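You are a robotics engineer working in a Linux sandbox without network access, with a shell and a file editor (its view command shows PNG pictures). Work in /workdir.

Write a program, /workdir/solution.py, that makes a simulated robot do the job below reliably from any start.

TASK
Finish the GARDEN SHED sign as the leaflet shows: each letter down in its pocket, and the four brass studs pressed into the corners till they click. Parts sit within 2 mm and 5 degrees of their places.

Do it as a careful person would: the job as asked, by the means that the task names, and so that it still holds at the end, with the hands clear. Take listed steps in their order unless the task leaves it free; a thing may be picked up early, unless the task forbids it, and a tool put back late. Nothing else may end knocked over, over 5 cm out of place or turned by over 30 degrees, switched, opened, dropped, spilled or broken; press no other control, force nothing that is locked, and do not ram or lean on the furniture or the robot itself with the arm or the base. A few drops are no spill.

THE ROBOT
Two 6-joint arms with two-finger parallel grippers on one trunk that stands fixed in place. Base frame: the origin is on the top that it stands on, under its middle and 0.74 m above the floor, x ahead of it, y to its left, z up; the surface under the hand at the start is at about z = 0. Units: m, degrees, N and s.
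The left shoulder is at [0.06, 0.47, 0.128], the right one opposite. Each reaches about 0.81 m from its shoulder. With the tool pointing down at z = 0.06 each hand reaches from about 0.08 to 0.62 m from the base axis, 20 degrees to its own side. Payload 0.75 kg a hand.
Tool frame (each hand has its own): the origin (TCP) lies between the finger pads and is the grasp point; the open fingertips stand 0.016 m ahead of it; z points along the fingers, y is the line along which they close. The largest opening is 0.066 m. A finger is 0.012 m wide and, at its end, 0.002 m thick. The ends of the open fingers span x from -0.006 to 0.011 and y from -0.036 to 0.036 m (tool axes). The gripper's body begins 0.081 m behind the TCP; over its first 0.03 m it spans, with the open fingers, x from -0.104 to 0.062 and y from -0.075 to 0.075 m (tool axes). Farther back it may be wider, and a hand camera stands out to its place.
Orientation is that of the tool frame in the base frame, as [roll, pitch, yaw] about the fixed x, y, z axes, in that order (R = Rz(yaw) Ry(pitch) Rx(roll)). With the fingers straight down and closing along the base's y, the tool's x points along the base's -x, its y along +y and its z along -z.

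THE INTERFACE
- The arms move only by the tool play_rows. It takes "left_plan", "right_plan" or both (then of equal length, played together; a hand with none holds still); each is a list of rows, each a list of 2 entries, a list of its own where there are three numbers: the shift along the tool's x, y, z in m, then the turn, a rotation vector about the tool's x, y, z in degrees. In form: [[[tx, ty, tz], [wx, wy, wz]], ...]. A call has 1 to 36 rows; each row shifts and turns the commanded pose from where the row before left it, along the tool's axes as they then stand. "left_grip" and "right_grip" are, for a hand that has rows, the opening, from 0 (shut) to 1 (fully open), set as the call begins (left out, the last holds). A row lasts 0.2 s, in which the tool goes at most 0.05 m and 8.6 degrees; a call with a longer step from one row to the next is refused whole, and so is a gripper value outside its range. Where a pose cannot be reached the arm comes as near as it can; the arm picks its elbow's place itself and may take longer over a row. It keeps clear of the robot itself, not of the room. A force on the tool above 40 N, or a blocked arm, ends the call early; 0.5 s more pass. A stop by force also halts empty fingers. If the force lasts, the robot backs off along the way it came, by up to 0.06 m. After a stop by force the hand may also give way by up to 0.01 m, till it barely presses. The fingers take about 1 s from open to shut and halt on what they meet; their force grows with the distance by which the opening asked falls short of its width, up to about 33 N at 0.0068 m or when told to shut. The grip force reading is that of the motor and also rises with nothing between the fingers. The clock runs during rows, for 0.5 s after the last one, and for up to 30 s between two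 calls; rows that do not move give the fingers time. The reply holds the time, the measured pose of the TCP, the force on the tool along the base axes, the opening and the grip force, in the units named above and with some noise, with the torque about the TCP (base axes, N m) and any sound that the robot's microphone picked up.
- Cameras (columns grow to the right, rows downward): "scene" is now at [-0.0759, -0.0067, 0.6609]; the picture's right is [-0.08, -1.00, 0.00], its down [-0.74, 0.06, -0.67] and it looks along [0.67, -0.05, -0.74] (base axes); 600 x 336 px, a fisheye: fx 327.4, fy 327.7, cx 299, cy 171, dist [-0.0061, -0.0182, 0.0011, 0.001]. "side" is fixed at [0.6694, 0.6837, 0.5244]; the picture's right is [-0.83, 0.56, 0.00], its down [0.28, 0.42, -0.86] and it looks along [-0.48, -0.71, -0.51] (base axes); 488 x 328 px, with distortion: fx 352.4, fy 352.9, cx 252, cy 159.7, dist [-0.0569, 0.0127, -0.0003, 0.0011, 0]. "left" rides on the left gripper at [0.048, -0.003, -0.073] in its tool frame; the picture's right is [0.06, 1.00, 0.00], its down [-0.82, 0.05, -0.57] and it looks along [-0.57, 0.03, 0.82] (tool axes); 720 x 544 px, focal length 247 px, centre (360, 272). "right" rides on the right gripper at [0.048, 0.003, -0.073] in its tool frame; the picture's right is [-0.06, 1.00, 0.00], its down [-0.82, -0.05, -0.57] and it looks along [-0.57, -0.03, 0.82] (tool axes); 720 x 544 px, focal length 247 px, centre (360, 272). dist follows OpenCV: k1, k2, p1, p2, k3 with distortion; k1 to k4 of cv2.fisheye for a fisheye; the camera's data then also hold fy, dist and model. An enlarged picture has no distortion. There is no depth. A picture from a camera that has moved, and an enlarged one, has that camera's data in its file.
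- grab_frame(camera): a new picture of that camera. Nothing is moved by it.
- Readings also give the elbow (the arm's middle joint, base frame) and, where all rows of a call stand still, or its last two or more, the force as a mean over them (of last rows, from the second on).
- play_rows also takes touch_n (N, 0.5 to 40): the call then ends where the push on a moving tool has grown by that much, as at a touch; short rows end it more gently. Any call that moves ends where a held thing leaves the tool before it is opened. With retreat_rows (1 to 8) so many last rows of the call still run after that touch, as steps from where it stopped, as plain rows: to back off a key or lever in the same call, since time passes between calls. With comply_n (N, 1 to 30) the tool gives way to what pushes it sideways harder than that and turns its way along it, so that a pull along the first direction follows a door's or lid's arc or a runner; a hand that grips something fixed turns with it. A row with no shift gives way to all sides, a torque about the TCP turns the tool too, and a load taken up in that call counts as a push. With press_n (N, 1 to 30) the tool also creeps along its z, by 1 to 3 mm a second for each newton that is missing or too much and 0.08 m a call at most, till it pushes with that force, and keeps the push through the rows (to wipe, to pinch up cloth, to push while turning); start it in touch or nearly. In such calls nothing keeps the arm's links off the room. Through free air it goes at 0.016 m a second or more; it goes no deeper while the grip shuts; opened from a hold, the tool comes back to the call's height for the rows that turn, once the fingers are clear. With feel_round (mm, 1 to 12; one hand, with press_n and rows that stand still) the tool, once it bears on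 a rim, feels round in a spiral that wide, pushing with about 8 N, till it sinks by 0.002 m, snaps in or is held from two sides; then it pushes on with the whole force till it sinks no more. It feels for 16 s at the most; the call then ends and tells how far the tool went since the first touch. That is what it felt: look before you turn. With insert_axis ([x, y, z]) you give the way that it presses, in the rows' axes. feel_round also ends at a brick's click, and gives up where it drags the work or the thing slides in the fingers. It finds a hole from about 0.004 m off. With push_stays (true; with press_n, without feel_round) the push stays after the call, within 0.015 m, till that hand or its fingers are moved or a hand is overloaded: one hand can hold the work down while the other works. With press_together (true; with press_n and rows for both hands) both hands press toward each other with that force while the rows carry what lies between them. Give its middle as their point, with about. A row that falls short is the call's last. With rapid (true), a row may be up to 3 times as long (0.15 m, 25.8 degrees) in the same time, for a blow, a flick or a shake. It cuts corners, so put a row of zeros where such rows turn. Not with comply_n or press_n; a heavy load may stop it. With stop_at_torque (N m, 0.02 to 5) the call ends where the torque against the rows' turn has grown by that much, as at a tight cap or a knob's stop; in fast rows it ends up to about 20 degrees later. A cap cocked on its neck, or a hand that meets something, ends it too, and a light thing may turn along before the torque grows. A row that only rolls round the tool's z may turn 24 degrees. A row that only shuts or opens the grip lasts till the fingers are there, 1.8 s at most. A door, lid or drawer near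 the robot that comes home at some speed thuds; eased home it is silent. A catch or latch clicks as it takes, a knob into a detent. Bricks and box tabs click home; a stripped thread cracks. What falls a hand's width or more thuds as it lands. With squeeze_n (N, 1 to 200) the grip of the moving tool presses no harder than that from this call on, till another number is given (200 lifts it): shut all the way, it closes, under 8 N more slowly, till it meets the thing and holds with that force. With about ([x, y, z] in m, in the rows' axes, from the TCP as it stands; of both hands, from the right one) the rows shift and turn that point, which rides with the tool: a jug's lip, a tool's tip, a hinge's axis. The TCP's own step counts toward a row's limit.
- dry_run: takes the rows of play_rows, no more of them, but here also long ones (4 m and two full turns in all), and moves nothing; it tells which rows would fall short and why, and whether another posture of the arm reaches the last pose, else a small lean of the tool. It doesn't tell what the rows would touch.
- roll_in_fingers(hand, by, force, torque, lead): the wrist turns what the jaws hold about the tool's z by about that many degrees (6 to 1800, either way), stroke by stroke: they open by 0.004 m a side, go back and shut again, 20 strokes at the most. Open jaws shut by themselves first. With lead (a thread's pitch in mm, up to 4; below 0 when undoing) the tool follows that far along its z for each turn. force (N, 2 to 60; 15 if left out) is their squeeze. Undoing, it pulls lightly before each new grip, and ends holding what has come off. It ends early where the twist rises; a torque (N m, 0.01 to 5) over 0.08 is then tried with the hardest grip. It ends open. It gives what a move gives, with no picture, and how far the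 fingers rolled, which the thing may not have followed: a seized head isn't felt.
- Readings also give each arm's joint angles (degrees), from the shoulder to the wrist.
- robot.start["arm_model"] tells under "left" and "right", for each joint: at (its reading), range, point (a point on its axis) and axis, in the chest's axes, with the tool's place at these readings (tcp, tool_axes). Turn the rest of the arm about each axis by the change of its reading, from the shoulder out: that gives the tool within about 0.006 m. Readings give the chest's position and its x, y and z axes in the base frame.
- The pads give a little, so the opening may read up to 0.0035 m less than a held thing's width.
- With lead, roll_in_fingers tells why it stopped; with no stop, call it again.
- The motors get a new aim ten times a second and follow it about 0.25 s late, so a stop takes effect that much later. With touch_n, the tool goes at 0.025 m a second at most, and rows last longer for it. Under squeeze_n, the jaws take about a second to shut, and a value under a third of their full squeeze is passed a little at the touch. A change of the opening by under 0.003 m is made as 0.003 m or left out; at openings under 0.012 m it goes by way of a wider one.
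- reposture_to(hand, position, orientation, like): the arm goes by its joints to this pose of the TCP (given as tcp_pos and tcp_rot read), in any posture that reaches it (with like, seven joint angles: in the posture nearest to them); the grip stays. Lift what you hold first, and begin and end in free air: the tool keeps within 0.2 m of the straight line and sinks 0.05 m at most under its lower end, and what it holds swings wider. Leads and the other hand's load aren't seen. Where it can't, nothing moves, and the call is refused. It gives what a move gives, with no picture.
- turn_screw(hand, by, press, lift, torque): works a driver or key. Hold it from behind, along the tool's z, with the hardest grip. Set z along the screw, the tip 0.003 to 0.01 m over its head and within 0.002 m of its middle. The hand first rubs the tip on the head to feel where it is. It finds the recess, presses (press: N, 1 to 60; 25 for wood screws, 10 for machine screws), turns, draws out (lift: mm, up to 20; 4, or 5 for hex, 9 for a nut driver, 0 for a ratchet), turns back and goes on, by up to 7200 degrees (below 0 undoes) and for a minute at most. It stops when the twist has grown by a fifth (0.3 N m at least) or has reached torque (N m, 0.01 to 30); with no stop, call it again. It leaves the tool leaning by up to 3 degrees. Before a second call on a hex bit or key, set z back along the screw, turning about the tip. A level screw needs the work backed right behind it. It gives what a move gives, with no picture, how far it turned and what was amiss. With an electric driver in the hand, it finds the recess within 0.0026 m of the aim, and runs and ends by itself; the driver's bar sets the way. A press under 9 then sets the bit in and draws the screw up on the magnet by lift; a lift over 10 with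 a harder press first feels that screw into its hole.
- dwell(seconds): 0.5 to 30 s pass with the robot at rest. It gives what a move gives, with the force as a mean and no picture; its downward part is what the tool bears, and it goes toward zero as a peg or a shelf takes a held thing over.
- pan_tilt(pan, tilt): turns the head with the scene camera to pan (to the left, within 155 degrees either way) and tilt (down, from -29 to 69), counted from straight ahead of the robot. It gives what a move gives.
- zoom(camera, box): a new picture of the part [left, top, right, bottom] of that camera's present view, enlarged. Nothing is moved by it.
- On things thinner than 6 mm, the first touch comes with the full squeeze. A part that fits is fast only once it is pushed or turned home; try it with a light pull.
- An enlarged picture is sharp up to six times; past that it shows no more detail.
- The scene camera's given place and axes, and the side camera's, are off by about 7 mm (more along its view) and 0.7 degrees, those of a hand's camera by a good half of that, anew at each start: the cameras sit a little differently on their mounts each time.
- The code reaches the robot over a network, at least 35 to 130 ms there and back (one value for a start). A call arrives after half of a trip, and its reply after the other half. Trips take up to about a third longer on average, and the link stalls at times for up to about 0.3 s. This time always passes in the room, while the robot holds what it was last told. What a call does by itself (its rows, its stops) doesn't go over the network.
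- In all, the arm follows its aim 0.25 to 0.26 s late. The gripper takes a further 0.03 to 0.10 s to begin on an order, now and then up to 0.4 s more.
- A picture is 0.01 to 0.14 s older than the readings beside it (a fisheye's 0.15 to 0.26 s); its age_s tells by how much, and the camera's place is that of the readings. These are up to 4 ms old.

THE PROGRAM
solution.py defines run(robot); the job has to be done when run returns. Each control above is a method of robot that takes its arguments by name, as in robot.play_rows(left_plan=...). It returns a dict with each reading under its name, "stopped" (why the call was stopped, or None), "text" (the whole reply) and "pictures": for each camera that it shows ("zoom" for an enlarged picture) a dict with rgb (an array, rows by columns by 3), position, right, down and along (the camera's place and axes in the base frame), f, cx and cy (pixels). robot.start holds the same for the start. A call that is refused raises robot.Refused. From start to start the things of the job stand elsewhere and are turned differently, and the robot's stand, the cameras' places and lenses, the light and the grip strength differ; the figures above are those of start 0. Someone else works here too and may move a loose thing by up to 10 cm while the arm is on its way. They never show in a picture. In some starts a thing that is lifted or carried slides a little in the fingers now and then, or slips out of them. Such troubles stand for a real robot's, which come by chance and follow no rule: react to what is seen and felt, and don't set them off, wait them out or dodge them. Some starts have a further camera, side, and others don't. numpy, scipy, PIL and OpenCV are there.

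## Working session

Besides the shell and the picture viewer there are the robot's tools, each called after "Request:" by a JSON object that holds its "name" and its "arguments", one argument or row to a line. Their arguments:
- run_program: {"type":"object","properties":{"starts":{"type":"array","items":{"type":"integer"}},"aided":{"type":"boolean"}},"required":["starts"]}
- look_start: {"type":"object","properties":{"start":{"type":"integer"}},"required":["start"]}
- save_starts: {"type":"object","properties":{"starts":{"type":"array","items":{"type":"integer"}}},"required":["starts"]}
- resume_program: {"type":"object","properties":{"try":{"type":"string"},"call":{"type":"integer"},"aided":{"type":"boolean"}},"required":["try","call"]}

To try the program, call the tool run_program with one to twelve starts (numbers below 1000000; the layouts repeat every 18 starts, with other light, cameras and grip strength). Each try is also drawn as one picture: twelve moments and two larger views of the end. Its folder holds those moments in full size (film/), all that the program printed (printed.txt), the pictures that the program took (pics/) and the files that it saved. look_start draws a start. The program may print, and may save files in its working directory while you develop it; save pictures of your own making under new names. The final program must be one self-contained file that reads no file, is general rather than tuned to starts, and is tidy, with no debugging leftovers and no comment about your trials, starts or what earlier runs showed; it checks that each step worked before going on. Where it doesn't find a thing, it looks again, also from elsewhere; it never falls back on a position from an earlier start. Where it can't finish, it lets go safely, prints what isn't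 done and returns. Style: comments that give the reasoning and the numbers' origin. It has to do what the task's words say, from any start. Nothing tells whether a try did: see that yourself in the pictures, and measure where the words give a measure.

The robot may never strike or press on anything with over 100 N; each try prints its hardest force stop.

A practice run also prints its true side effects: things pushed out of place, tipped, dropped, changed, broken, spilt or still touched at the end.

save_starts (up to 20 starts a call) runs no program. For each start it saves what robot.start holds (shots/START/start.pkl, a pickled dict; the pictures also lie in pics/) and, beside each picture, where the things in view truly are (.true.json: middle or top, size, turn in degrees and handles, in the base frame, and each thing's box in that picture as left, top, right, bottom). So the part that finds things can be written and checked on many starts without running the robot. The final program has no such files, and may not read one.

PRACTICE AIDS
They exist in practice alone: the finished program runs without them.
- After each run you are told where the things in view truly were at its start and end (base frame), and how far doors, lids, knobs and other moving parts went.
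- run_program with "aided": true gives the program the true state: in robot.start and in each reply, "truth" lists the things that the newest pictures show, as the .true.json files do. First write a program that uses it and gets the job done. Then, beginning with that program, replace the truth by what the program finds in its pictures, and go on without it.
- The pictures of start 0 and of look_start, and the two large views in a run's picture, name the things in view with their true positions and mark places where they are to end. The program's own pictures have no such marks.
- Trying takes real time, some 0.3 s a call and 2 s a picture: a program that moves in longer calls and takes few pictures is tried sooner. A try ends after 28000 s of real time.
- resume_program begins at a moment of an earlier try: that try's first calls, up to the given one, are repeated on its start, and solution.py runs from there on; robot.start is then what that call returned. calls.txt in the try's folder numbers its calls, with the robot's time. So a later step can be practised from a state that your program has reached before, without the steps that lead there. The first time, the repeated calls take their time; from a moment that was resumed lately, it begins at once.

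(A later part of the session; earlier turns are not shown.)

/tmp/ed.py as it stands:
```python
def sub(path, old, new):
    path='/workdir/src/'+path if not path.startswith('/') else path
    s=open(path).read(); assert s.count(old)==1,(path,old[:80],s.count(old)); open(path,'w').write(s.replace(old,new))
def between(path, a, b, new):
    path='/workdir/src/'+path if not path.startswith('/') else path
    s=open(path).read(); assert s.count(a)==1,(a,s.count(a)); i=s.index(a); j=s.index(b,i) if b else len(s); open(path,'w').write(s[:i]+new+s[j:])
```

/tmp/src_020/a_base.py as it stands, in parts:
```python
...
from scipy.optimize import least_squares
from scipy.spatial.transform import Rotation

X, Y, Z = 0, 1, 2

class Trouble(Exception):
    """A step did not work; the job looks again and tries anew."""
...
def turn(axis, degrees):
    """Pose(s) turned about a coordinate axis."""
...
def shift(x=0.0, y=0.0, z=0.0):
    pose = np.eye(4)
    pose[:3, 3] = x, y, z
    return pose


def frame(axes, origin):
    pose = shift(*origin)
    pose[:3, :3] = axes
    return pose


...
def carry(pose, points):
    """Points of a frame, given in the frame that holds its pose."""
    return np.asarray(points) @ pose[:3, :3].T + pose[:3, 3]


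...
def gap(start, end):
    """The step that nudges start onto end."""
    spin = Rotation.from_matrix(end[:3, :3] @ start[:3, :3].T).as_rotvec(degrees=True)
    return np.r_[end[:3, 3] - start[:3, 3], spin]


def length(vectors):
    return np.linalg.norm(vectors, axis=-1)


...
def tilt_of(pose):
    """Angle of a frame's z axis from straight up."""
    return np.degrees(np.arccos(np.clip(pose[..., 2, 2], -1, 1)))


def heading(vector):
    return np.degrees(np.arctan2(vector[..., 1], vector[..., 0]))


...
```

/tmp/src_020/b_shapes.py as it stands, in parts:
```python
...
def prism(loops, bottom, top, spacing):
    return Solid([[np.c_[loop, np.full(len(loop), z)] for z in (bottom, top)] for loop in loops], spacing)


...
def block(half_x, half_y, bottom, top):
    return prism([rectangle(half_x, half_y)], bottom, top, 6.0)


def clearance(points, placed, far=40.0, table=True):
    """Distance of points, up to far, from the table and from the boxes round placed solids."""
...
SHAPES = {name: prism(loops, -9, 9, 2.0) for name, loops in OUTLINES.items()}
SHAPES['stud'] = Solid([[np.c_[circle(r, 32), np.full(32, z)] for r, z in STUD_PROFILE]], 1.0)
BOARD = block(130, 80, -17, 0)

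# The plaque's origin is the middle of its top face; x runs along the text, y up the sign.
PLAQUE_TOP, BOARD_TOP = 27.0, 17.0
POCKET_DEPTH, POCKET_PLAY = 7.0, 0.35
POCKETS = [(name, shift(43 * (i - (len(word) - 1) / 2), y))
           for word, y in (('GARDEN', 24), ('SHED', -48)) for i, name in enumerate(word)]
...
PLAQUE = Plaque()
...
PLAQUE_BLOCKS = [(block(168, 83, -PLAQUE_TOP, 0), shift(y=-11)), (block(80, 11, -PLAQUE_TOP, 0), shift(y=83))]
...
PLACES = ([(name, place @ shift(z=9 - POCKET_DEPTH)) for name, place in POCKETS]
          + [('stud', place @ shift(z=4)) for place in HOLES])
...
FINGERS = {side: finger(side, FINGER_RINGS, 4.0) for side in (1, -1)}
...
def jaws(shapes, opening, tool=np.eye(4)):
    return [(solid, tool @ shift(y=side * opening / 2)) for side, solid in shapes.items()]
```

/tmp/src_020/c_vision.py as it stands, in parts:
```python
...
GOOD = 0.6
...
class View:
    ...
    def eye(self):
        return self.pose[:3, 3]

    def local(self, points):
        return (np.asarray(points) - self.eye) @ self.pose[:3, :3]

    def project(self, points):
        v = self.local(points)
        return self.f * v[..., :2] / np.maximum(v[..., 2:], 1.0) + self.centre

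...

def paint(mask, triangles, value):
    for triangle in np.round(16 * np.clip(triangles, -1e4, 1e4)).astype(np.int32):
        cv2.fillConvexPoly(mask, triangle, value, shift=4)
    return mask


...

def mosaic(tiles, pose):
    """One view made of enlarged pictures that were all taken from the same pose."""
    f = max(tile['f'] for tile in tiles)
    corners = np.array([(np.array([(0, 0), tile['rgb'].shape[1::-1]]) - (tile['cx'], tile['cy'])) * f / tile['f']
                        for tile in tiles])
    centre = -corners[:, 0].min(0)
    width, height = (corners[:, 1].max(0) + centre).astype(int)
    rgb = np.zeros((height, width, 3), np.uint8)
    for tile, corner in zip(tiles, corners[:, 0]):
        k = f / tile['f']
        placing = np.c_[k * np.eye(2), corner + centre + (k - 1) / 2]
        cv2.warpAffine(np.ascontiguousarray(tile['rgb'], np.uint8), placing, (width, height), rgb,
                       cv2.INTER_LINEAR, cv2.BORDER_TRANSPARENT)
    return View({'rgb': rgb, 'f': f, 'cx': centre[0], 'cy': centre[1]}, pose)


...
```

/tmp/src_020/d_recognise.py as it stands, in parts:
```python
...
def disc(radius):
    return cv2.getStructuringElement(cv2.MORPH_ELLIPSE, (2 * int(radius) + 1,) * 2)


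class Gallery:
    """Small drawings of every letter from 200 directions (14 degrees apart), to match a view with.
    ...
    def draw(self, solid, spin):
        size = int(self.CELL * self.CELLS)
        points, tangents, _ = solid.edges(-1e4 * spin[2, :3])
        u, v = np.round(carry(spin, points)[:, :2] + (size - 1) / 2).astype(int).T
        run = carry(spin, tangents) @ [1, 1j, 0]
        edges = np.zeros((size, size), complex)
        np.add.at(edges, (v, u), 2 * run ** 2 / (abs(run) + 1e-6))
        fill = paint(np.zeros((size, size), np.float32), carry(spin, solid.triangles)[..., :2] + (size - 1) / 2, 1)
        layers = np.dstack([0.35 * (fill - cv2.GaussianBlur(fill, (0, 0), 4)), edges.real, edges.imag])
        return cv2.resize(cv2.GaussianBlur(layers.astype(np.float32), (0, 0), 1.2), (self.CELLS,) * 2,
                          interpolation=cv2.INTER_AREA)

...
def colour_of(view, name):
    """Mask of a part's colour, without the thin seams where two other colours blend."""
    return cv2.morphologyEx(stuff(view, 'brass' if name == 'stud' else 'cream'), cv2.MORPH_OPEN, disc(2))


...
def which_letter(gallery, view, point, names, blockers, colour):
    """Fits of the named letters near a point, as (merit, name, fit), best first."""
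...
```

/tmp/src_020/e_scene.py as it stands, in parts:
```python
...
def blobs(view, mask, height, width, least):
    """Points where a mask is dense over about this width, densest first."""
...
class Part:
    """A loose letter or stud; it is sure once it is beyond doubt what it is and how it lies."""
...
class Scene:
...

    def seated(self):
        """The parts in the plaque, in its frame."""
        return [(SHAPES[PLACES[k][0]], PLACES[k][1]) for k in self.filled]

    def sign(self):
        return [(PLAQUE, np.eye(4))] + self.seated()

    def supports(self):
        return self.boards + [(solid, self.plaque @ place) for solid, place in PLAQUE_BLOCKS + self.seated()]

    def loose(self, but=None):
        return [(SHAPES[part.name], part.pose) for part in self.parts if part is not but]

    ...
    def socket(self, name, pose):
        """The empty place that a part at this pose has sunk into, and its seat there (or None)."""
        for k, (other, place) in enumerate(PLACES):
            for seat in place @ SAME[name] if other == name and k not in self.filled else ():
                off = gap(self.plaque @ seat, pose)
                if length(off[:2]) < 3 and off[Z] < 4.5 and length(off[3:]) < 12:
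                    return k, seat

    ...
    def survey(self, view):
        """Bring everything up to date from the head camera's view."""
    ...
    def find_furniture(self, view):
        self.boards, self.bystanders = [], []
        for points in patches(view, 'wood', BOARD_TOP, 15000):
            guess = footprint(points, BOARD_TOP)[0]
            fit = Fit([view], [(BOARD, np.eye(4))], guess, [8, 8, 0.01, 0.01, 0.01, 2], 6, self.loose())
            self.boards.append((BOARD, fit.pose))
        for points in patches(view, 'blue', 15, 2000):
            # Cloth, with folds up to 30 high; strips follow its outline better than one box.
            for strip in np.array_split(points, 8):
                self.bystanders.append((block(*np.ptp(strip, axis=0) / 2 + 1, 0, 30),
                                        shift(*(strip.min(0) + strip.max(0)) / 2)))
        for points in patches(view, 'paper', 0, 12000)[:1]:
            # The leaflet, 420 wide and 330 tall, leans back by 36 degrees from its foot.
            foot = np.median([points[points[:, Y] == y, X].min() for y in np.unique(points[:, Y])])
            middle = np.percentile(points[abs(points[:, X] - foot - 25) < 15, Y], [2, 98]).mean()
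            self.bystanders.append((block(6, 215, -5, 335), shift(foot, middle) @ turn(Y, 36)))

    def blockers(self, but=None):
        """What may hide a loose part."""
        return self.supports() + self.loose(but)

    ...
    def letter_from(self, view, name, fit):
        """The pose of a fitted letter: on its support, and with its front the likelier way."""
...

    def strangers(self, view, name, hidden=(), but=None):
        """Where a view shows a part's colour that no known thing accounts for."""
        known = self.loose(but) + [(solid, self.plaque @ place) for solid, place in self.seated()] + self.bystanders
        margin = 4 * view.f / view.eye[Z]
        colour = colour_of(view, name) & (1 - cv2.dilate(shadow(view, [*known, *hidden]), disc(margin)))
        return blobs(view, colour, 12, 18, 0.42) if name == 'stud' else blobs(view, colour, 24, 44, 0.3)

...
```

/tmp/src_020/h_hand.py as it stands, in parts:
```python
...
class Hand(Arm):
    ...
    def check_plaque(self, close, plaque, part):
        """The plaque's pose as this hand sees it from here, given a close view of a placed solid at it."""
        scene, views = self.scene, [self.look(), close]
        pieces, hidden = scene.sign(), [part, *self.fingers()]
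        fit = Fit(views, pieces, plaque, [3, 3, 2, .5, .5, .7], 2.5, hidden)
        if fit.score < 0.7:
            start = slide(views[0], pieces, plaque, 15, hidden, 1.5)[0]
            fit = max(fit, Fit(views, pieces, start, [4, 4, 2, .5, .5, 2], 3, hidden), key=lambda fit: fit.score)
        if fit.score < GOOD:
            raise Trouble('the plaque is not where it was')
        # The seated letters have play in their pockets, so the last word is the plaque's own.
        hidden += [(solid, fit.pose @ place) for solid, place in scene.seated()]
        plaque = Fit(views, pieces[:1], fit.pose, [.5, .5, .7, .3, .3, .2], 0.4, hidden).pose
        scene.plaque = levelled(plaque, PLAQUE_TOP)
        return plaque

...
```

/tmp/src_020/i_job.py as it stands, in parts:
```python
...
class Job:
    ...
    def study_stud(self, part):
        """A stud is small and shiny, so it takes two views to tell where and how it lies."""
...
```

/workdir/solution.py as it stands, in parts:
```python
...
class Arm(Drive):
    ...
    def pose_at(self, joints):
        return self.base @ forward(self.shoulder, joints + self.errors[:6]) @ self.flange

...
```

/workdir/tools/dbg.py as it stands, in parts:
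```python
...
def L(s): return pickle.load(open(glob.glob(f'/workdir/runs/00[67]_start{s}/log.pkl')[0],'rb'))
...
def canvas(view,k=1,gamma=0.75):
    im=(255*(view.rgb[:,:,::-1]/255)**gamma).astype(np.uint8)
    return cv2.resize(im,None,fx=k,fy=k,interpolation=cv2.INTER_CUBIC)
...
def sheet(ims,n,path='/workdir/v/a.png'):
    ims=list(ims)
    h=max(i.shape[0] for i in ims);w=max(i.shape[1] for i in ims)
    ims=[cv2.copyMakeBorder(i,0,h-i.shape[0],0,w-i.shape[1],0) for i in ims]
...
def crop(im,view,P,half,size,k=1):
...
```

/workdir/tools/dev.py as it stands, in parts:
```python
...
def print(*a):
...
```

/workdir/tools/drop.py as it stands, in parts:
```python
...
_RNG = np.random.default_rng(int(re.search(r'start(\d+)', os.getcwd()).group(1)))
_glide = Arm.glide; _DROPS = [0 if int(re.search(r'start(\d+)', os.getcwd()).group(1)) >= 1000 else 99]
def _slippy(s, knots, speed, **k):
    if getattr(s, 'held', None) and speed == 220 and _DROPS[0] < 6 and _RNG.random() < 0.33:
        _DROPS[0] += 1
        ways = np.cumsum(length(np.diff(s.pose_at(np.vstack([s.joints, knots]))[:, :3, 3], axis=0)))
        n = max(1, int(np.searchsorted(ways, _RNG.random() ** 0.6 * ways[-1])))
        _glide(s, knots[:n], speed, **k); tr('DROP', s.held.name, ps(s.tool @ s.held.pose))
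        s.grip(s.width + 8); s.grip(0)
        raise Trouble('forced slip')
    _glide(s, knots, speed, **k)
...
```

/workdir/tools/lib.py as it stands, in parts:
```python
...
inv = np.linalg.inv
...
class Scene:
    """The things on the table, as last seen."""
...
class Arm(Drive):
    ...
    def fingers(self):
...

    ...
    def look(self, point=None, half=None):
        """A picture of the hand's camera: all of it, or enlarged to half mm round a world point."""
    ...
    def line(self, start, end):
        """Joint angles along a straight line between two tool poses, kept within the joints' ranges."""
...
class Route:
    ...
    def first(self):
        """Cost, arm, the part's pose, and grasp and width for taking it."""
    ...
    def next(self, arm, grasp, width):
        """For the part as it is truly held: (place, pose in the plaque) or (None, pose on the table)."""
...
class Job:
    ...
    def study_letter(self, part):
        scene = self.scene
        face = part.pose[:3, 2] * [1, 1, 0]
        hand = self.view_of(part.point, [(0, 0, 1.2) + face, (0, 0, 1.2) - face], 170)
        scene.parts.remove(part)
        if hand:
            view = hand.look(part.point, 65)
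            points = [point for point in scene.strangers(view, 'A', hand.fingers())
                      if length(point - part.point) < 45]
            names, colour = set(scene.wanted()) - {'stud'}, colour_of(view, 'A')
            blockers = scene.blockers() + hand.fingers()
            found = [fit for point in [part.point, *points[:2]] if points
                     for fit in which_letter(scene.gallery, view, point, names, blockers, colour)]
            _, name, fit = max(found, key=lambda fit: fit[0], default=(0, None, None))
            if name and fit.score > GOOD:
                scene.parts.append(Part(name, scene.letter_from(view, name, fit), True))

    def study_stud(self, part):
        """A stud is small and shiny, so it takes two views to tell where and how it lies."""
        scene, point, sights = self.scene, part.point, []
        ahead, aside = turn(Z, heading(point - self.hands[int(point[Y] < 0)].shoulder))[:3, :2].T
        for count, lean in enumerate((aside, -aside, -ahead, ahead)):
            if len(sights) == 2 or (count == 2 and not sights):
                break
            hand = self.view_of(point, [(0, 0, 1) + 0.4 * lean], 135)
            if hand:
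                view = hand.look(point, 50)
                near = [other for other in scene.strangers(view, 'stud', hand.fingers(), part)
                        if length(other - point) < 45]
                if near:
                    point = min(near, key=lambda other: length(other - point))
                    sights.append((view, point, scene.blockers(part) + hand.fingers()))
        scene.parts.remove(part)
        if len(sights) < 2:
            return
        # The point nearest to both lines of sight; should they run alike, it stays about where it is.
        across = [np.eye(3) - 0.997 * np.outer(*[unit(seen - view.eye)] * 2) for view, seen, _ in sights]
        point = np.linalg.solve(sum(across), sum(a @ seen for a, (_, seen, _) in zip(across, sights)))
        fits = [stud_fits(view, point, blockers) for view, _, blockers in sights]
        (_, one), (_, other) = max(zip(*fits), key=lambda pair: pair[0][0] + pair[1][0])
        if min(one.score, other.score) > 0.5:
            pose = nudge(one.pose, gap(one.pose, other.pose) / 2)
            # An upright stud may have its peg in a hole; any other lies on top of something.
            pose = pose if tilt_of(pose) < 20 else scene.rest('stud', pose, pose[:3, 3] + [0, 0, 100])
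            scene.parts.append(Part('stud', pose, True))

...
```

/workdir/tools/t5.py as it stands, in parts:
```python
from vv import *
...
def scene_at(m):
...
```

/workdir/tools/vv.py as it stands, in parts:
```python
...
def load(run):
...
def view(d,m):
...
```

```bash
cd /tmp && cat > e30.py <<'EOF'
from ed import *
sub('a_base.py',"from scipy.spatial.transform import Rotation\n","from scipy.spatial.transform import Rotation\nfrom scipy.stats import siegelslopes\n")
between('c_vision.py','def paint(','def mosaic(','''def paint(mask, polygons):
    for polygon in polygons:
        cv2.fillConvexPoly(mask, np.round(16 * polygon.clip(-1e6, 1e6)).astype(np.int32), 1, shift=4)
    return mask


def shadow(view, placed):
    """Mask of the pixels that placed solids cover."""
    mask = np.zeros(view.rgb.shape[:2], np.uint8)
    for solid, pose in placed:
        triangles = carry(pose, solid.triangles)
        depths = view.local(triangles)[..., Z] - 5
        whole = depths.min(1) > 0
        paint(mask, view.project(triangles[whole]))
        # A triangle that reaches behind the camera is cut off just in front of it.
        for corners, depth in zip(triangles[~whole], depths[~whole]):
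            polygon = []
            for i, j in ((0, 1), (1, 2), (2, 0)):
                if depth[i] > 0:
                    polygon.append(corners[i])
                if (depth[i] > 0) != (depth[j] > 0):
                    polygon.append(corners[i] + (corners[j] - corners[i]) * depth[i] / (depth[i] - depth[j]))
            paint(mask, [view.project(polygon)] if polygon else [])
    return mask


''')
sub('d_recognise.py',"[..., :2] + (size - 1) / 2, 1)","[..., :2] + (size - 1) / 2)")
sub('b_shapes.py',"BOARD = block(130, 80, -17, 0)\n","""BOARD = block(130, 80, -17, 0)
# The leaflet is a tent 420 wide, whose front is 330 tall and leans back by 36 degrees from its foot.
LEAFLET = prism([[(-6, -5), (320, 232), (-6, 335)]], -215, 215, 20.0)
LEAFLET_STANCE = turn(Y, 36) @ turn(X, 90)
""")
between('e_scene.py',"            # The leaflet, 420 wide","    def blockers(",'''            # The leaflet's foot is the patch's near edge; letters that touch it must not bend that line.
            rows = np.unique(points[:, Y])
            slope, foot = siegelslopes([points[points[:, Y] == y, X].min() for y in rows], rows)
            behind = points[:, X] - foot - slope * points[:, Y]
            middle = np.percentile(points[abs(behind - 25) < 15, Y], [2, 98]).mean()
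            place = shift(foot + slope * middle, middle) @ turn(Z, -np.degrees(np.arctan(slope)))
            self.bystanders.append((LEAFLET, place @ LEAFLET_STANCE))

''')
sub('e_scene.py','''    def seated(self):
        """The parts in the plaque, in its frame."""
        return [(SHAPES[PLACES[k][0]], PLACES[k][1]) for k in self.filled]

    def sign(self):
        return [(PLAQUE, np.eye(4))] + self.seated()

    def supports(self):
        return self.boards + [(solid, self.plaque @ place) for solid, place in PLAQUE_BLOCKS + self.seated()]
''','''    def seated(self, plaque):
        """The parts in the plaque, if that is at a pose."""
        return [(SHAPES[PLACES[k][0]], plaque @ PLACES[k][1]) for k in self.filled]

    def sign(self):
        """The plaque with the parts in it, in its own frame."""
        return [(PLAQUE, np.eye(4))] + self.seated(np.eye(4))

    def supports(self):
        return (self.boards + self.seated(self.plaque)
                + [(solid, self.plaque @ place) for solid, place in PLAQUE_BLOCKS])
''')
sub('h_hand.py',"hidden += [(solid, fit.pose @ place) for solid, place in scene.seated()]","hidden += scene.seated(fit.pose)")
sub('h_hand.py','''        if fit.score < GOOD:
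            raise Trouble('the plaque is not where it was')
''','''        # The lamp's sheen can wash out half of its edges; right where it is expected, that is enough.
        if fit.score < (0.45 if length(gap(plaque, fit.pose)) < 5 else GOOD):
            raise Trouble('the plaque is not where it was')
''')
between('e_scene.py',"    def strangers(",None,'''    def unexplained(self, view, name, hidden, margin, but=None):
        """Mask of a part's colour where that is more than margin away from all that is known."""
        seated = [part for part in self.seated(self.plaque) if name != 'stud' or part[0] is SHAPES[name]]
        known = shadow(view, [*self.loose(but), *seated, *self.bystanders, *hidden])
        return colour_of(view, name) & (1 - cv2.dilate(known, disc(margin * view.f / view.eye[Z])))

    def strangers(self, view, name, hidden=(), but=None):
        """Where a view shows a stud or a letter that isn't known."""
        colour = self.unexplained(view, name, hidden, 4, but)
        return blobs(view, colour, 12, 18, 0.42) if name == 'stud' else blobs(view, colour, 24, 44, 0.3)

    def read(self, view, points, hidden):
        """Fits of the wanted letters near some points, as (merit, name, fit), best first."""
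        names, blockers, colour = set(self.wanted()), [*self.blockers(), *hidden], colour_of(view, 'A')
        found = [entry for point in points
                 for entry in which_letter(self.gallery, view, point, names, blockers, colour)]
        return sorted(found, key=lambda entry: -entry[0])

    def perched(self, view, hidden):
        """The same for a letter on top of the seated ones, of which only a corner stands out by colour."""
        corners = [point for point in blobs(view, self.unexplained(view, 'A', hidden, 2.5), PERCH, 16, 0.3)
                   if clearance(point, self.seated(self.plaque), table=False) < 30]
        for corner in corners[:3]:
            around = [corner + [x, y, 0] for x in range(-24, 25, 12) for y in range(-24, 25, 12)]
            u, v = view.project(corner).astype(int)
            found = [(value, name, fit) for value, name, fit in self.read(view, around, hidden)
                     if fit.score > GOOD and grown(view, name, fit.pose)[v, u]]
            if found:
                return found
        return []

    def add_letter(self, view, found):
        """Take in the best of some fits; only a letter flat on the table or a board is trusted from afar."""
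        if found and found[0][2].score > 0.45:
            best, name, fit = found[0]
            pose = self.letter_from(view, name, fit)
            rival = max([other[0] for other in found if other[1] != name], default=-9)
            flat = tilt_of(pose) < 1 and pose[Z, 3] < BOARD_TOP + 11 and not self.socket(name, pose)
            if all(length(part.point - pose[:3, 3]) > 17 for part in self.parts):
                self.parts.append(Part(name, pose, flat and fit.score > GOOD and best > rival + 0.15))

    def find_parts(self, view, hidden=()):
        """Add the parts in a view that aren't known yet."""
        wanted, tried = sum(name != 'stud' for name in self.wanted()), []
        while wanted and len(tried) < 25:
            # Letters that lie close together make one blob; each one found uncovers the next.
            points = [point for point in self.strangers(view, 'A', hidden)
                      if all(length(point - other) > 8 for other in tried)]
            if not points:
                break
            tried.append(points[0])
            self.add_letter(view, self.read(view, points[:1], hidden))
        if wanted > sum(part.name != 'stud' for part in self.parts):
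            self.add_letter(view, self.perched(view, hidden))
        self.parts += [Part('stud', shift(*point)) for point in self.strangers(view, 'stud', hidden)]
''')
sub('e_scene.py',"grown(view, name, fit.pose)[v, u]]","shadow(view, [(SHAPES[name], fit.pose)])[v, u]]")
sub('b_shapes.py',"POCKETS = [(name","# The height of the middle of a letter that lies on the seated ones.\nPERCH = PLAQUE_TOP - POCKET_DEPTH + 18 + 9\nPOCKETS = [(name")
between('i_job.py',"            view = hand.look(part.point, 65)","    def study_stud(",'''            view, fingers = hand.look(part.point, 65), hand.fingers()
            points = [point for point in scene.strangers(view, 'A', fingers) if length(point - part.point) < 45]
            found = scene.read(view, [part.point, *points[:2]], fingers) if points else []
            if not found or found[0][2].score < GOOD:
                found = scene.perched(view, fingers)
            if found:
                _, name, fit = found[0]
                scene.parts.append(Part(name, scene.letter_from(view, name, fit), True))

''')
EOF
python e30.py && cd /workdir && grep -n "seated()" src/*.py tools/dev.py; tools/build.sh; awk 'length>118' tools/lib.py
cat > tools/t19.py <<'EOF'
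from vv import *
import lib
G=Gallery()
from t5 import scene_at
def ps(T): return f'[{T[0,3]:.1f} {T[1,3]:.1f} {T[2,3]:.1f} t{tilt_of(T):.0f} az{heading(T[:3,2]):.0f} h{heading(T[:3,0]):.0f}]'
ims=[]
for run,n,hs,P in (('020_start1005',55,(382,472,180),(245,96,47)),('020_start1006',113,(149,170,533),(415,-111,47))):
    d,M=load(run);m=M[n];v=view(d,m);sc=scene_at(m);sc.gallery=G;sc.eye=m['pose'];old=list(sc.parts);t=time.time()
    sc.survey(v);print(run,[(p.name,ps(p.pose),p.sure) for p in sc.parts if p not in old],time.time()-t)
    im=canvas(v);sh=shadow(v,sc.bystanders[-1:]);im[sh>0]=im[sh>0]*[1,.75,.75];ims.append(cv2.resize(im[:400,300:1100],(410,205)))
    sc.parts=[p for p in sc.parts if p in old]
    for k in hs:
        mk=M[k];vk=view(d,mk);F=jaws(FINGERS,mk['opening'],mk['tool']);t=time.time()
        pts=sc.strangers(vk,'A',F);f=sc.perched(vk,F)
        print('  ',k,np.array(pts),[(round(float(a),2),b,round(float(c.score),2),ps(sc.letter_from(vk,b,c))) for a,b,c in f[:1]],round(time.time()-t,1))
    for k in ((167,185,427) if n==55 else (134,154)):
        mk=M[k];vk=view(d,mk);F=jaws(FINGERS,mk['opening'],mk['tool'])
        im=canvas(vk);sh=shadow(vk,sc.bystanders[-1:]+F);im[sh>0]=im[sh>0]*[1,.75,.75];ims.append(cv2.resize(im,(410,310)));print(k,sc.strangers(vk,'A',F))
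sheet(ims,3)
EOF
python tools/t19.py
```

```text
020_start1005 [('R', '[244.2 96.5 47.0 t0 az0 h-2]', np.False_)] 15.403467893600464
   382 [[344.  48.  24.]] [(-0.27, 'R', 0.85, '[244.1 96.6 47.0 t0 az0 h-2]')] 19.3
   472 [[306. -20.  24.]
 [332.  38.  24.]] [(-1.36, 'E', 0.61, '[245.5 39.7 51.1 t44 az-115 h-32]')] 17.7
   180 [[254. 136.  24.]] [(-0.14, 'R', 0.77, '[244.4 96.6 46.9 t0 az0 h-2]')] 24.0
167 []
185 []
427 []
020_start1006 [('H', '[416.3 -111.3 47.0 t0 az0 h33]', np.False_)] 14.451960563659668
   149 [] [(-0.35, 'H', 0.78, '[415.4 -112.2 46.9 t0 az0 h33]')] 19.5
   170 [] [(0.12, 'H', 0.87, '[415.5 -111.7 46.9 t0 az0 h-147]')] 19.3
   533 [[402. -36.  24.]] [(0.02, 'H', 0.85, '[415.6 -111.6 47.0 t0 az0 h-147]')] 35.8
134 []
154 []
```

View /workdir/v/a.png

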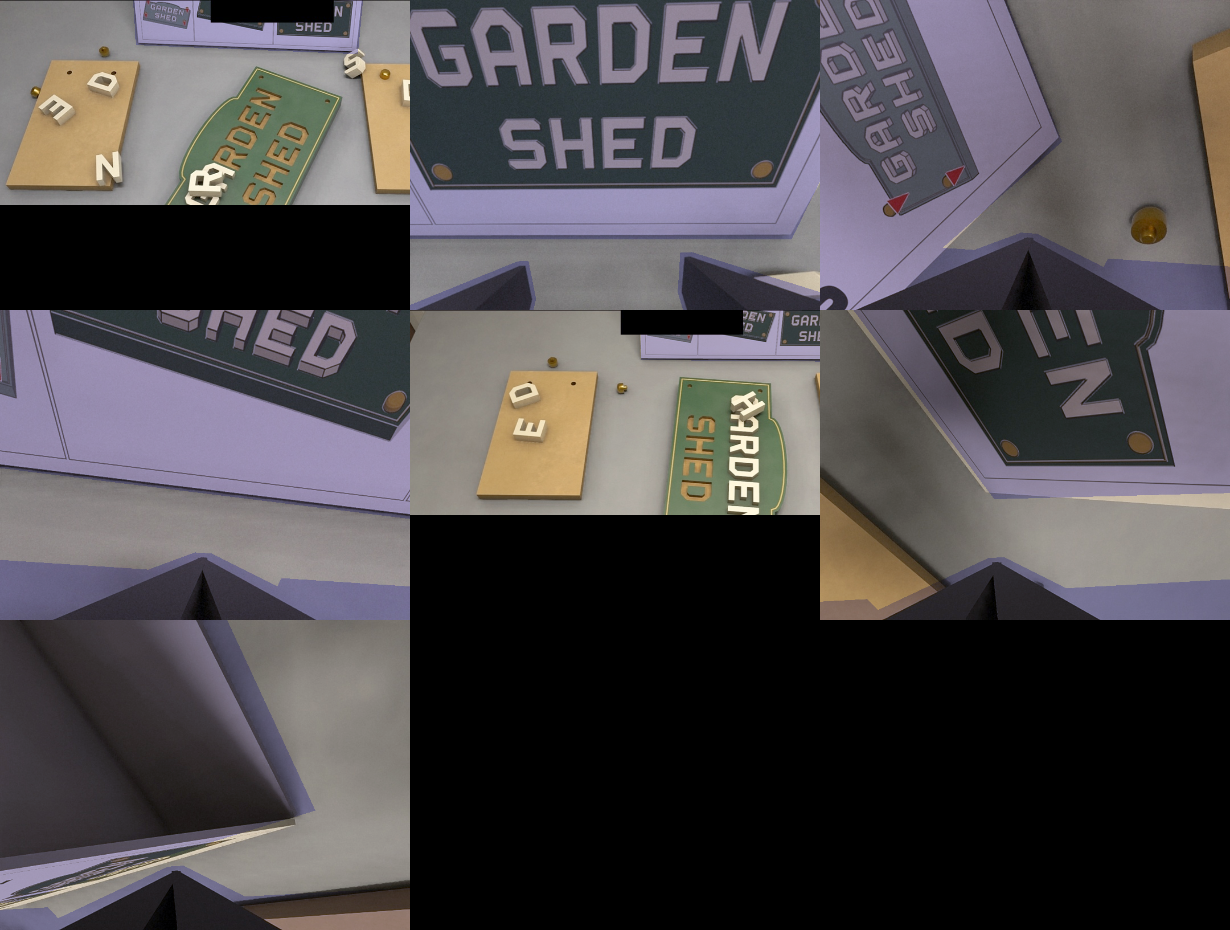

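```bash
cd /tmp && cat > e31.py <<'EOF'
from ed import *
sub('e_scene.py','''            found = [(value, name, fit) for value, name, fit in self.read(view, around, hidden)
                     if fit.score > GOOD and shadow(view, [(SHAPES[name], fit.pose)])[v, u]]
''','''            # The letters round it cost even a true fit some merit, up to about 0.4.
            found = [(value, name, fit) for value, name, fit in self.read(view, around, hidden)
                     if fit.score > GOOD and value > -0.8 and shadow(view, [(SHAPES[name], fit.pose)])[v, u]]
''')
EOF
python e31.py; cd /workdir; tools/build.sh; sed -n '/def unexplained/,$p' src/e_scene.py; sed -n '/def study_letter/,/def study_stud/p' src/i_job.py; cat tools/build.sh; ls runs | tail -15
```

```text
    def unexplained(self, view, name, hidden, margin, but=None):
        """Mask of a part's colour where that is more than margin away from all that is known."""
        seated = [part for part in self.seated(self.plaque) if name != 'stud' or part[0] is SHAPES[name]]
        known = shadow(view, [*self.loose(but), *seated, *self.bystanders, *hidden])
        return colour_of(view, name) & (1 - cv2.dilate(known, disc(margin * view.f / view.eye[Z])))

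    def strangers(self, view, name, hidden=(), but=None):
        """Where a view shows a stud or a letter that isn't known."""
        colour = self.unexplained(view, name, hidden, 4, but)
        return blobs(view, colour, 12, 18, 0.42) if name == 'stud' else blobs(view, colour, 24, 44, 0.3)

    def read(self, view, points, hidden):
        """Fits of the wanted letters near some points, as (merit, name, fit), best first."""
        names, blockers, colour = set(self.wanted()), [*self.blockers(), *hidden], colour_of(view, 'A')
        found = [entry for point in points
                 for entry in which_letter(self.gallery, view, point, names, blockers, colour)]
        return sorted(found, key=lambda entry: -entry[0])

    def perched(self, view, hidden):
        """The same for a letter on top of the seated ones, of which only a corner stands out by colour."""
        corners = [point for point in blobs(view, self.unexplained(view, 'A', hidden, 2.5), PERCH, 16, 0.3)
                   if clearance(point, self.seated(self.plaque), table=False) < 30]
        for corner in corners[:3]:
            around = [corner + [x, y, 0] for x in range(-24, 25, 12) for y in range(-24, 25, 12)]
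            u, v = view.project(corner).astype(int)
            # The letters round it cost even a true fit some merit, up to about 0.4.
            found = [(value, name, fit) for value, name, fit in self.read(view, around, hidden)
                     if fit.score > GOOD and value > -0.8 and shadow(view, [(SHAPES[name], fit.pose)])[v, u]]
            if found:
                return found
        return []

    def add_letter(self, view, found):
        """Take in the best of some fits; only a letter flat on the table or a board is trusted from afar."""
        if found and found[0][2].score > 0.45:
            best, name, fit = found[0]
            pose = self.letter_from(view, name, fit)
            rival = max([other[0] for other in found if other[1] != name], default=-9)
            flat = tilt_of(pose) < 1 and pose[Z, 3] < BOARD_TOP + 11 and not self.socket(name, pose)
            if all(length(part.point - pose[:3, 3]) > 17 for part in self.parts):
                self.parts.append(Part(name, pose, flat and fit.score > GOOD and best > rival + 0.15))

    def find_parts(self, view, hidden=()):
        """Add the parts in a view that aren't known yet."""
        wanted, tried = sum(name != 'stud' for name in self.wanted()), []
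        while wanted and len(tried) < 25:
            # Letters that lie close together make one blob; each one found uncovers the next.
            points = [point for point in self.strangers(view, 'A', hidden)
                      if all(length(point - other) > 8 for other in tried)]
            if not points:
                break
            tried.append(points[0])
            self.add_letter(view, self.read(view, points[:1], hidden))
        if wanted > sum(part.name != 'stud' for part in self.parts):
            self.add_letter(view, self.perched(view, hidden))
        self.parts += [Part('stud', shift(*point)) for point in self.strangers(view, 'stud', hidden)]
    def study_letter(self, part):
        scene = self.scene
        face = part.pose[:3, 2] * [1, 1, 0]
        hand = self.view_of(part.point, [(0, 0, 1.2) + face, (0, 0, 1.2) - face], 170)
        scene.parts.remove(part)
        if hand:
            view, fingers = hand.look(part.point, 65), hand.fingers()
            points = [point for point in scene.strangers(view, 'A', fingers) if length(point - part.point) < 45]
            found = scene.read(view, [part.point, *points[:2]], fingers) if points else []
            if not found or found[0][2].score < GOOD:
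                found = scene.perched(view, fingers)
            if found:
                _, name, fit = found[0]
                scene.parts.append(Part(name, scene.letter_from(view, name, fit), True))

    def study_stud(self, part):
#!/bin/bash
# lib.py = all modules (for offline tests); with an argument: solution.py = modules + that file
cd /workdir
cat src/[a-z]_*.py > tools/lib.py
if [ -n "$1" ]; then cat tools/lib.py "$@" > solution.py; fi
019_start107
019_start108
019_start109
019_start110
019_start111
020_start1005
020_start1006
020_start1008
020_start1012
020_start1015
020_start105
020_start123
020_start124
020_start125
020_start141
```

```bash
cd /workdir && cat > tools/t20.py <<'EOF'
"""false stud blobs near seated letters, false perched corners, in logged views"""
from t5 import *
for run in sorted(glob.glob('/workdir/runs/019_*')+glob.glob('/workdir/runs/020_start1??'))[int(sys.argv[1])::2]:
    d,M=load(run.split('/')[-1]);st=[];co=[];n=0;hs=[];nh=0
    for k,m in M.items():
        if m['hand']=='scene' and 'after' in m and m['after']['filled']:
            v=view(d,m);sc=scene_at(dict(state=m['after']));S=sc.seated(sc.plaque);n+=1
            st+=[(k,p[:2]) for p in sc.strangers(v,'stud') if clearance(p+[0,0,20],S,table=False)<35]
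            co+=[k for p in blobs(v,sc.unexplained(v,'A',(),2.5),PERCH,16,.3) if clearance(p,S,table=False)<30]
        elif m['hand']!='scene' and m['grey'] is not None and len(m['state']['filled'])>=10 and 400<m['f']<700 and not m['drawn']:
            v=view(d,m);sc=scene_at(m);S=sc.seated(sc.plaque);F=jaws(FINGERS,m['opening'],m['tool']);nh+=1
            hs+=[(k,p[:2]) for p in sc.strangers(v,'stud',F) if clearance(p+[0,0,20],S,table=False)<25]
    print(run[-3:],n,'studs',st,'corners',co,nh,'hand studs',hs,flush=True)
EOF
(python tools/t20.py 0 > /tmp/a0 2>&1 & python tools/t20.py 1 > /tmp/a1 2>&1; wait); cat /tmp/a0 /tmp/a1 | cut -c1-400
```

```text
100 14 studs [] corners [] 6 hand studs []
102 15 studs [] corners [] 6 hand studs []
104 16 studs [] corners [] 6 hand studs []
106 14 studs [] corners [154, 154, 171, 171, 171, 193, 193, 193, 221, 221, 221, 221, 221] 10 hand studs []
108 14 studs [] corners [] 10 hand studs []
110 14 studs [] corners [164, 183, 183, 209] 6 hand studs []
105 14 studs [] corners [142, 142, 142, 152, 152, 172, 172, 172, 192, 192, 192] 8 hand studs []
124 14 studs [] corners [160, 177, 177, 177, 197, 221, 221, 221] 10 hand studs []
141 14 studs [] corners [194, 194] 8 hand studs []
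101 14 studs [] corners [] 10 hand studs []
103 14 studs [] corners [] 2 hand studs []
105 34 studs [] corners [153, 153, 153, 163, 163, 163, 163, 183, 183, 183, 203, 204, 204, 204, 205, 205, 206, 206, 206, 206, 207, 207, 208, 208, 209, 209, 210, 210, 211, 211, 212, 212, 212, 213, 213, 213] 8 hand studs []
107 15 studs [] corners [182, 192, 202, 222, 222, 222] 4 hand studs []
109 15 studs [] corners [] 6 hand studs []
111 14 studs [] corners [] 10 hand studs []
123 17 studs [] corners [161, 171, 171, 191, 191, 211] 8 hand studs []
125 14 studs [] corners [168, 184, 194, 214] 4 hand studs []
```

```bash
cd /workdir && cat > tools/t21.py <<'EOF'
from t5 import *
ims=[]
for run,k in (('020_start105',142),('019_start106',221),('020_start124',160)):
    d,M=load(run);m=M[k];v=view(d,m);sc=scene_at(dict(state=m['after']));print(len(sc.filled))
    im=canvas(v);im[sc.unexplained(v,'A',(),2.5)>0]=(0,0,255);ims.append(crop(im,v,sc.plaque[:3,3],190,410))
sheet(ims,3)
EOF
python tools/t21.py; cat /tmp/t2all.sh; head -30 tools/t9.py; head -30 tools/t10.py
```

```text
11
14
11
cd /workdir; L=$(ls -d runs/00[67]_start* | sed 's/.*start//' | sort -n | tr '\n' ' '); set -- $L
(OMP_NUM_THREADS=1 python tools/t2.py ${@:1:9} > /tmp/p0 2>&1 & OMP_NUM_THREADS=1 python tools/t2.py ${@:10} > /tmp/p1 2>&1; wait); cat /tmp/p0 /tmp/p1 > /tmp/plan.txt
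awk '{printf "%s:%s ",$1,$3}' /tmp/plan.txt; echo; echo INF $(grep -o INF /tmp/plan.txt | wc -l) faces $(grep -o "[lr]18:" /tmp/plan.txt | wc -l); grep -o "\[[0-9.]*\]" /tmp/plan.txt | tr -d '[]' | awk '{s+=$1} END{print "total cost",s}'
from vv import *
import lib
G=Gallery()
from t5 import scene_at
d,M=load('016_start70')
m=M[96];v=view(d,m);sc=scene_at(m);F=jaws(FINGERS,m['opening'],m['tool'])
P=np.array([283.4,141.4,16.9])
sc.parts=[p for p in sc.parts if length(p.point-P)>5]
pts=[p for p in sc.strangers(v,'A',F) if length(p-P)<45];print(pts)
col=colour_of(v,'A');ims=[]
for p in [P,*pts[:2]]:
    print([(round(g[0],2),g[1]) for g in G.guesses(v,p,col)[:14]])
    f=which_letter(G,v,p,set(sc.wanted())-{'stud'},sc.blockers()+F,col)
    print([(round(a,2),n,round(b.score,2),b.count,round(tilt_of(b.pose))) for a,n,b in f])
    for a,n,b in f[:3]:
        im=canvas(v);draw(im,v,alone(n),b.pose);ims.append(im)
im=canvas(v);im[col>0,0]=255;ims.append(im)
sheet([cv2.resize(i,None,fx=.6,fy=.6) for i in ims],3)
H=f[0][2].pose;ims=[]
for T in (H@HALF_TURNS)[[0,1]]:
    im=canvas(v);draw(im,v,alone('N'),T);ims.append(im[100:400,250:500])
    for sl in (0.5,1,2.5):
        g=Fit([v],alone('N'),T,[6,6,6,12,12,12],sl,sc.blockers()+F);print(sl,g.score,g.count,gap(T,g.pose),merit(v,'N',g,col))
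    im=canvas(v);draw(im,v,alone('N'),g.pose);ims.append(im[100:400,250:500])
sheet([cv2.resize(i,None,fx=1.3,fy=1.3) for i in ims],4)
from vv import *
import lib,re,time
G=Gallery()
from t5 import scene_at
part=int(sys.argv[1]);N=0
res=[]
for d in sorted(glob.glob('/workdir/runs/016_*'))[part::2]:
    _,M=load(d.split('/')[-1])
    for l in open(d+'/trace.txt'):
        r=re.search(r'v(\d+)\s+STUDY [A-Z] \[(\S+) (\S+) (\S+) .*truly cut (\w).*\] t(\S+) y',l)
        if not r: continue
        m=M[int(r[1])]
        if 'tool' not in m: continue
        v=view(d,m);sc=scene_at(m);F=jaws(FINGERS,m['opening'],m['tool']);P=np.array([float(r[k]) for k in (2,3,4)])
        sc.parts=[p for p in sc.parts if length(p.point-P)>2];B=sc.blockers()+F;col=colour_of(v,'A');names=set(sc.wanted())-{'stud'}
        t0=time.time()
        def fitted(name,pose,slack):
            fit=Fit([v],alone(name),pose,[6,6,6,12,12,12],slack,B);return merit(v,name,fit,col),name,fit
        gs=[g for g in G.guesses(v,P,col) if g[1] in names];gs=[g for g in gs[:12] if g[0]>=.7*gs[0][0]]
        t1=time.time()
        A={s:sorted([fitted(n,p,s) for _,n,p in gs],key=lambda e:-e[0]) for s in (2.5,1.5,1.25)}
        t2=time.time()
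        def cross(found):
            out=list(found)
            for _,name,fit in found[1:6]:
                if name!=found[0][1]:
                    out.append(fitted(name,min(found[0][2].pose@HALF_TURNS,key=lambda p:length(gap(p,fit.pose))),1))
            return sorted(out,key=lambda e:-e[0])
        V=[A[2.5],A[1.5],A[1.25],sorted(A[2.5]+A[1.5],key=lambda e:-e[0]),sorted(A[2.5]+A[1.25],key=lambda e:-e[0]),cross(sorted(A[2.5]+A[1.5],key=lambda e:-e[0]))]
        best=max(x[0][0] for x in V);row=[x[0][0]>best-.1 and x[0][1]==r[5].upper() for x in V];res.append(row)
```

View /workdir/v/a.png

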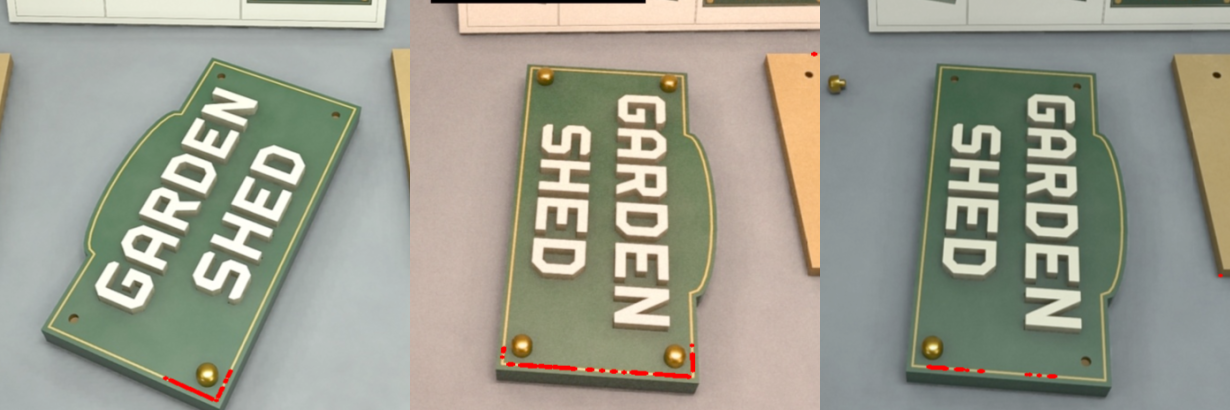

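```bash
cd /workdir && cat tools/t2.py | head -40; cat > tools/t22.py <<'EOF'
"""replay the first survey of logged runs with the present code"""
from vv import *
import lib
G=Gallery()
from t5 import scene_at
for run in sorted(glob.glob('/workdir/runs/019_*')+glob.glob('/workdir/runs/015_*'))[int(sys.argv[1])::2]:
    d,M=load(run.split('/')[-1]);m=M[1];v=view(d,m);sc=Scene(None);sc.gallery=G;t=time.time();sc.survey(v)
    old=m['after']['parts'];L=sc.bystanders[-1][1]@inv(LEAFLET_STANCE)
    print(run[-3:],''.join(sorted(p.name[0] if p.name!='stud' else 'o' for p in sc.parts)),''.join(sorted(n[0] if n!='stud' else 'o' for n,_,_ in old)),'leaflet',L[:2,3].round(),round(float(heading(L[:3,0])),1),round(time.time()-t),flush=True)
EOF
(OMP_NUM_THREADS=1 python tools/t22.py 0 > /tmp/a0 2>&1 & OMP_NUM_THREADS=1 python tools/t22.py 1 > /tmp/a1 2>&1; wait); cat /tmp/a0 /tmp/a1 | cut -c1-200
```

```text
from dbg import *
arms=[Arm(FakeRobot,h) for h in('left','right')]
for s in map(int,sys.argv[1:]):
    sc=load_scene(s);t0=time.time();out=[];n=0
    if s==31:
        for p in sc.parts:
            if p.name=='G' and p.point[0]>500: p.name='S'
    for ks in [[1],[0],[2],[5],[3],[4],[7],[6],[8],[9]]+[[10,11,12,13]]*4:
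        ks=[k for k in ks if k not in sc.filled];name=PLACES[ks[0]][0]
        R=[Route(sc,arms,p,ks,[]) for p in sc.parts if p.name==name];F=[r.first() for r in R]
        i=np.argmin([f[0] for f in F]);r,f=R[i],F[i];part=r.part;txt=f'{name}{tilt_of(part.pose):.0f}[{f[0]:.1f}]'
        for it in range(5):
            cost,arm,pose,g,w=f
            if cost==np.inf: txt+=' INF';sc.filled.add(ks[0]);break
            k,to=r.next(arm,g,w);n+=1
            T=(to if k is None else sc.plaque@to)@g
            txt+=f' {arm.name[0]}{w}:{180-tilt_of(pose@g):.0f}/{hand_room((pose@g)[None],w+10,r.solids)[0]:.0f}>{180-tilt_of(T):.0f}'+(f'e{arm.joints_for(T)[2]:.0f}' if arm.joints_for(T)[2]<42 else '')
            if k is not None: sc.filled.add(k);break
            j=np.argmin([length(gap(to,q)) for q in r.stages]);rel=releases_of(name);rest=rel[j%len(rel)][1]
            part.pose=r.stages[j-j%len(rel)+rest];r=Route(sc,arms,part,ks,[]);f=r.first()
        sc.parts.remove(part);out.append(txt)
    print(s,f'{time.time()-t0:.0f}s n={n}',' | '.join(out),flush=True)
t56 ADDEEGHNRSoooo ADDEEGHNRSoooo leaflet [576. -40.] 0.0 5
t59 ADDEEGHNRSoooo ADDEEGHNRSoooo leaflet [550.   4.] 2.2 5
t62 ADDEEGHNRSoooo ADDEEGHNRSoooo leaflet [575.  29.] 0.8 6
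t68 ADDEEGHNRSoooo ADDEEGHNRSoooo leaflet [589.  23.] -1.9 5
t70 ADDEEGHNRSoooo ADDEEGHNRSoooo leaflet [ 571. -134.] 1.0 5
t76 ADDEEGHNRSoooo ADEEGGHNRSoooo leaflet [573. -21.] 2.9 5
100 ADDEEGHNRSoooo ADDEEGHNRSoooo leaflet [556.  83.] 0.6 5
102 ADDEEGHNRSoooo ADDEEGHNRSoooo leaflet [565.  22.] -4.7 5
104 ADDEEGHNRSoooo ADDEEGHNRSoooo leaflet [580.  17.] -1.7 5
106 ADDEEGHNRSoooo ADDEEGHNRSoooo leaflet [ 593. -129.] 1.2 5
108 ADDEEGHNRSooo ADDEEGHNRSooo leaflet [566. -82.] -0.8 6
110 ADDEEGHNRSoooo ADDEEGHNRSoooo leaflet [582. -42.] -0.8 6
t57 ADDEEGHNRSoooo ADDEEGHNRSoooo leaflet [562. -72.] -0.7 6
t60 ADDEEGHNRSoooo ADDEEGHNRSoooo leaflet [ 563. -159.] -0.9 5
t67 ADDEEGHNRSoooo ADDEEGHNRSoooo leaflet [540. -29.] 1.2 5
t69 ADDEEGHNRSoooo ADDEEGHNRSoooo leaflet [562.  51.] -2.2 5
t71 ADDEEGHNRSoooo ADDEEGHNRSoooo leaflet [ 588. -176.] 0.8 5
t84 ADDEEGHNRSoooo ADDEEGHNRSoooo leaflet [576.  23.] -4.3 5
101 ADDEEGHNRSoooo ADDEEGHNRSoooo leaflet [578. -52.] -4.9 5
103 ADDEEGHNNRoooo ADDEEGHNNRoooo leaflet [538. -31.] 1.3 5
105 ADDEEGHNRSoooo ADDEEGHNRSoooo leaflet [577.  57.] -2.0 5
107 ADDEEGHNRSoooo ADDEEGHNRSoooo leaflet [ 564. -193.] 0.6 5
109 ADDEEGHNRSoooo ADDEEGHNRSoooo leaflet [583.  15.] -1.0 7
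111 ADDEEGHNRSoooo ADDEEGHNRSoooo leaflet [571. -57.] -0.8 6
```

```bash
cd /workdir && python - <<'EOF'
s=open('tools/drop.py').read()
old=s[s.index("    if getattr(s, 'held', None)"):s.index("        _glide(s, knots[:n]")]
new='''    n = 0
    if getattr(s, 'held', None) and speed == 220 and _DROPS[0] < 5:
        path = (s.pose_at(np.vstack([s.joints, knots])) @ s.held.pose)[:, :3, 3]
        over = np.flatnonzero(clearance(path * [1, 1, 0] + [0, 0, 35], s.scene.seated(s.scene.plaque), table=False) < 2)
        if len(over) > 1 and _RNG.random() < 0.45:
            n = max(1, int(_RNG.choice(over)))
        elif _RNG.random() < 0.08:
            ways = np.cumsum(length(np.diff(path, axis=0)))
            n = max(1, int(np.searchsorted(ways, _RNG.random() ** 0.6 * ways[-1])))
    if n:
        _DROPS[0] += 1
'''
open('tools/drop.py','w').write(s.replace(old,new))
EOF
cat tools/drop.py; tools/build.sh tools/dev.py tools/drop.py; python -c "import ast;ast.parse(open('solution.py').read())"
```

```text
# forced slips (development only)
_RNG = np.random.default_rng(int(re.search(r'start(\d+)', os.getcwd()).group(1)))
_glide = Arm.glide; _DROPS = [0 if int(re.search(r'start(\d+)', os.getcwd()).group(1)) >= 1000 else 99]
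def _slippy(s, knots, speed, **k):
    n = 0
    if getattr(s, 'held', None) and speed == 220 and _DROPS[0] < 5:
        path = (s.pose_at(np.vstack([s.joints, knots])) @ s.held.pose)[:, :3, 3]
        over = np.flatnonzero(clearance(path * [1, 1, 0] + [0, 0, 35], s.scene.seated(s.scene.plaque), table=False) < 2)
        if len(over) > 1 and _RNG.random() < 0.45:
            n = max(1, int(_RNG.choice(over)))
        elif _RNG.random() < 0.08:
            ways = np.cumsum(length(np.diff(path, axis=0)))
            n = max(1, int(np.searchsorted(ways, _RNG.random() ** 0.6 * ways[-1])))
    if n:
        _DROPS[0] += 1
        _glide(s, knots[:n], speed, **k); tr('DROP', s.held.name, ps(s.tool @ s.held.pose))
        s.grip(s.width + 8); s.grip(0)
        raise Trouble('forced slip')
    _glide(s, knots, speed, **k)
Arm.glide = _slippy
wrap(Job, 'finish', lambda s, r, c: tr('TILTS', [(t['name'][4:5], t.get('tilt')) for t in _S['truth'] or [] if 'cut' in t['name'] and abs(t.get('tilt') or 0) > 2]))
```

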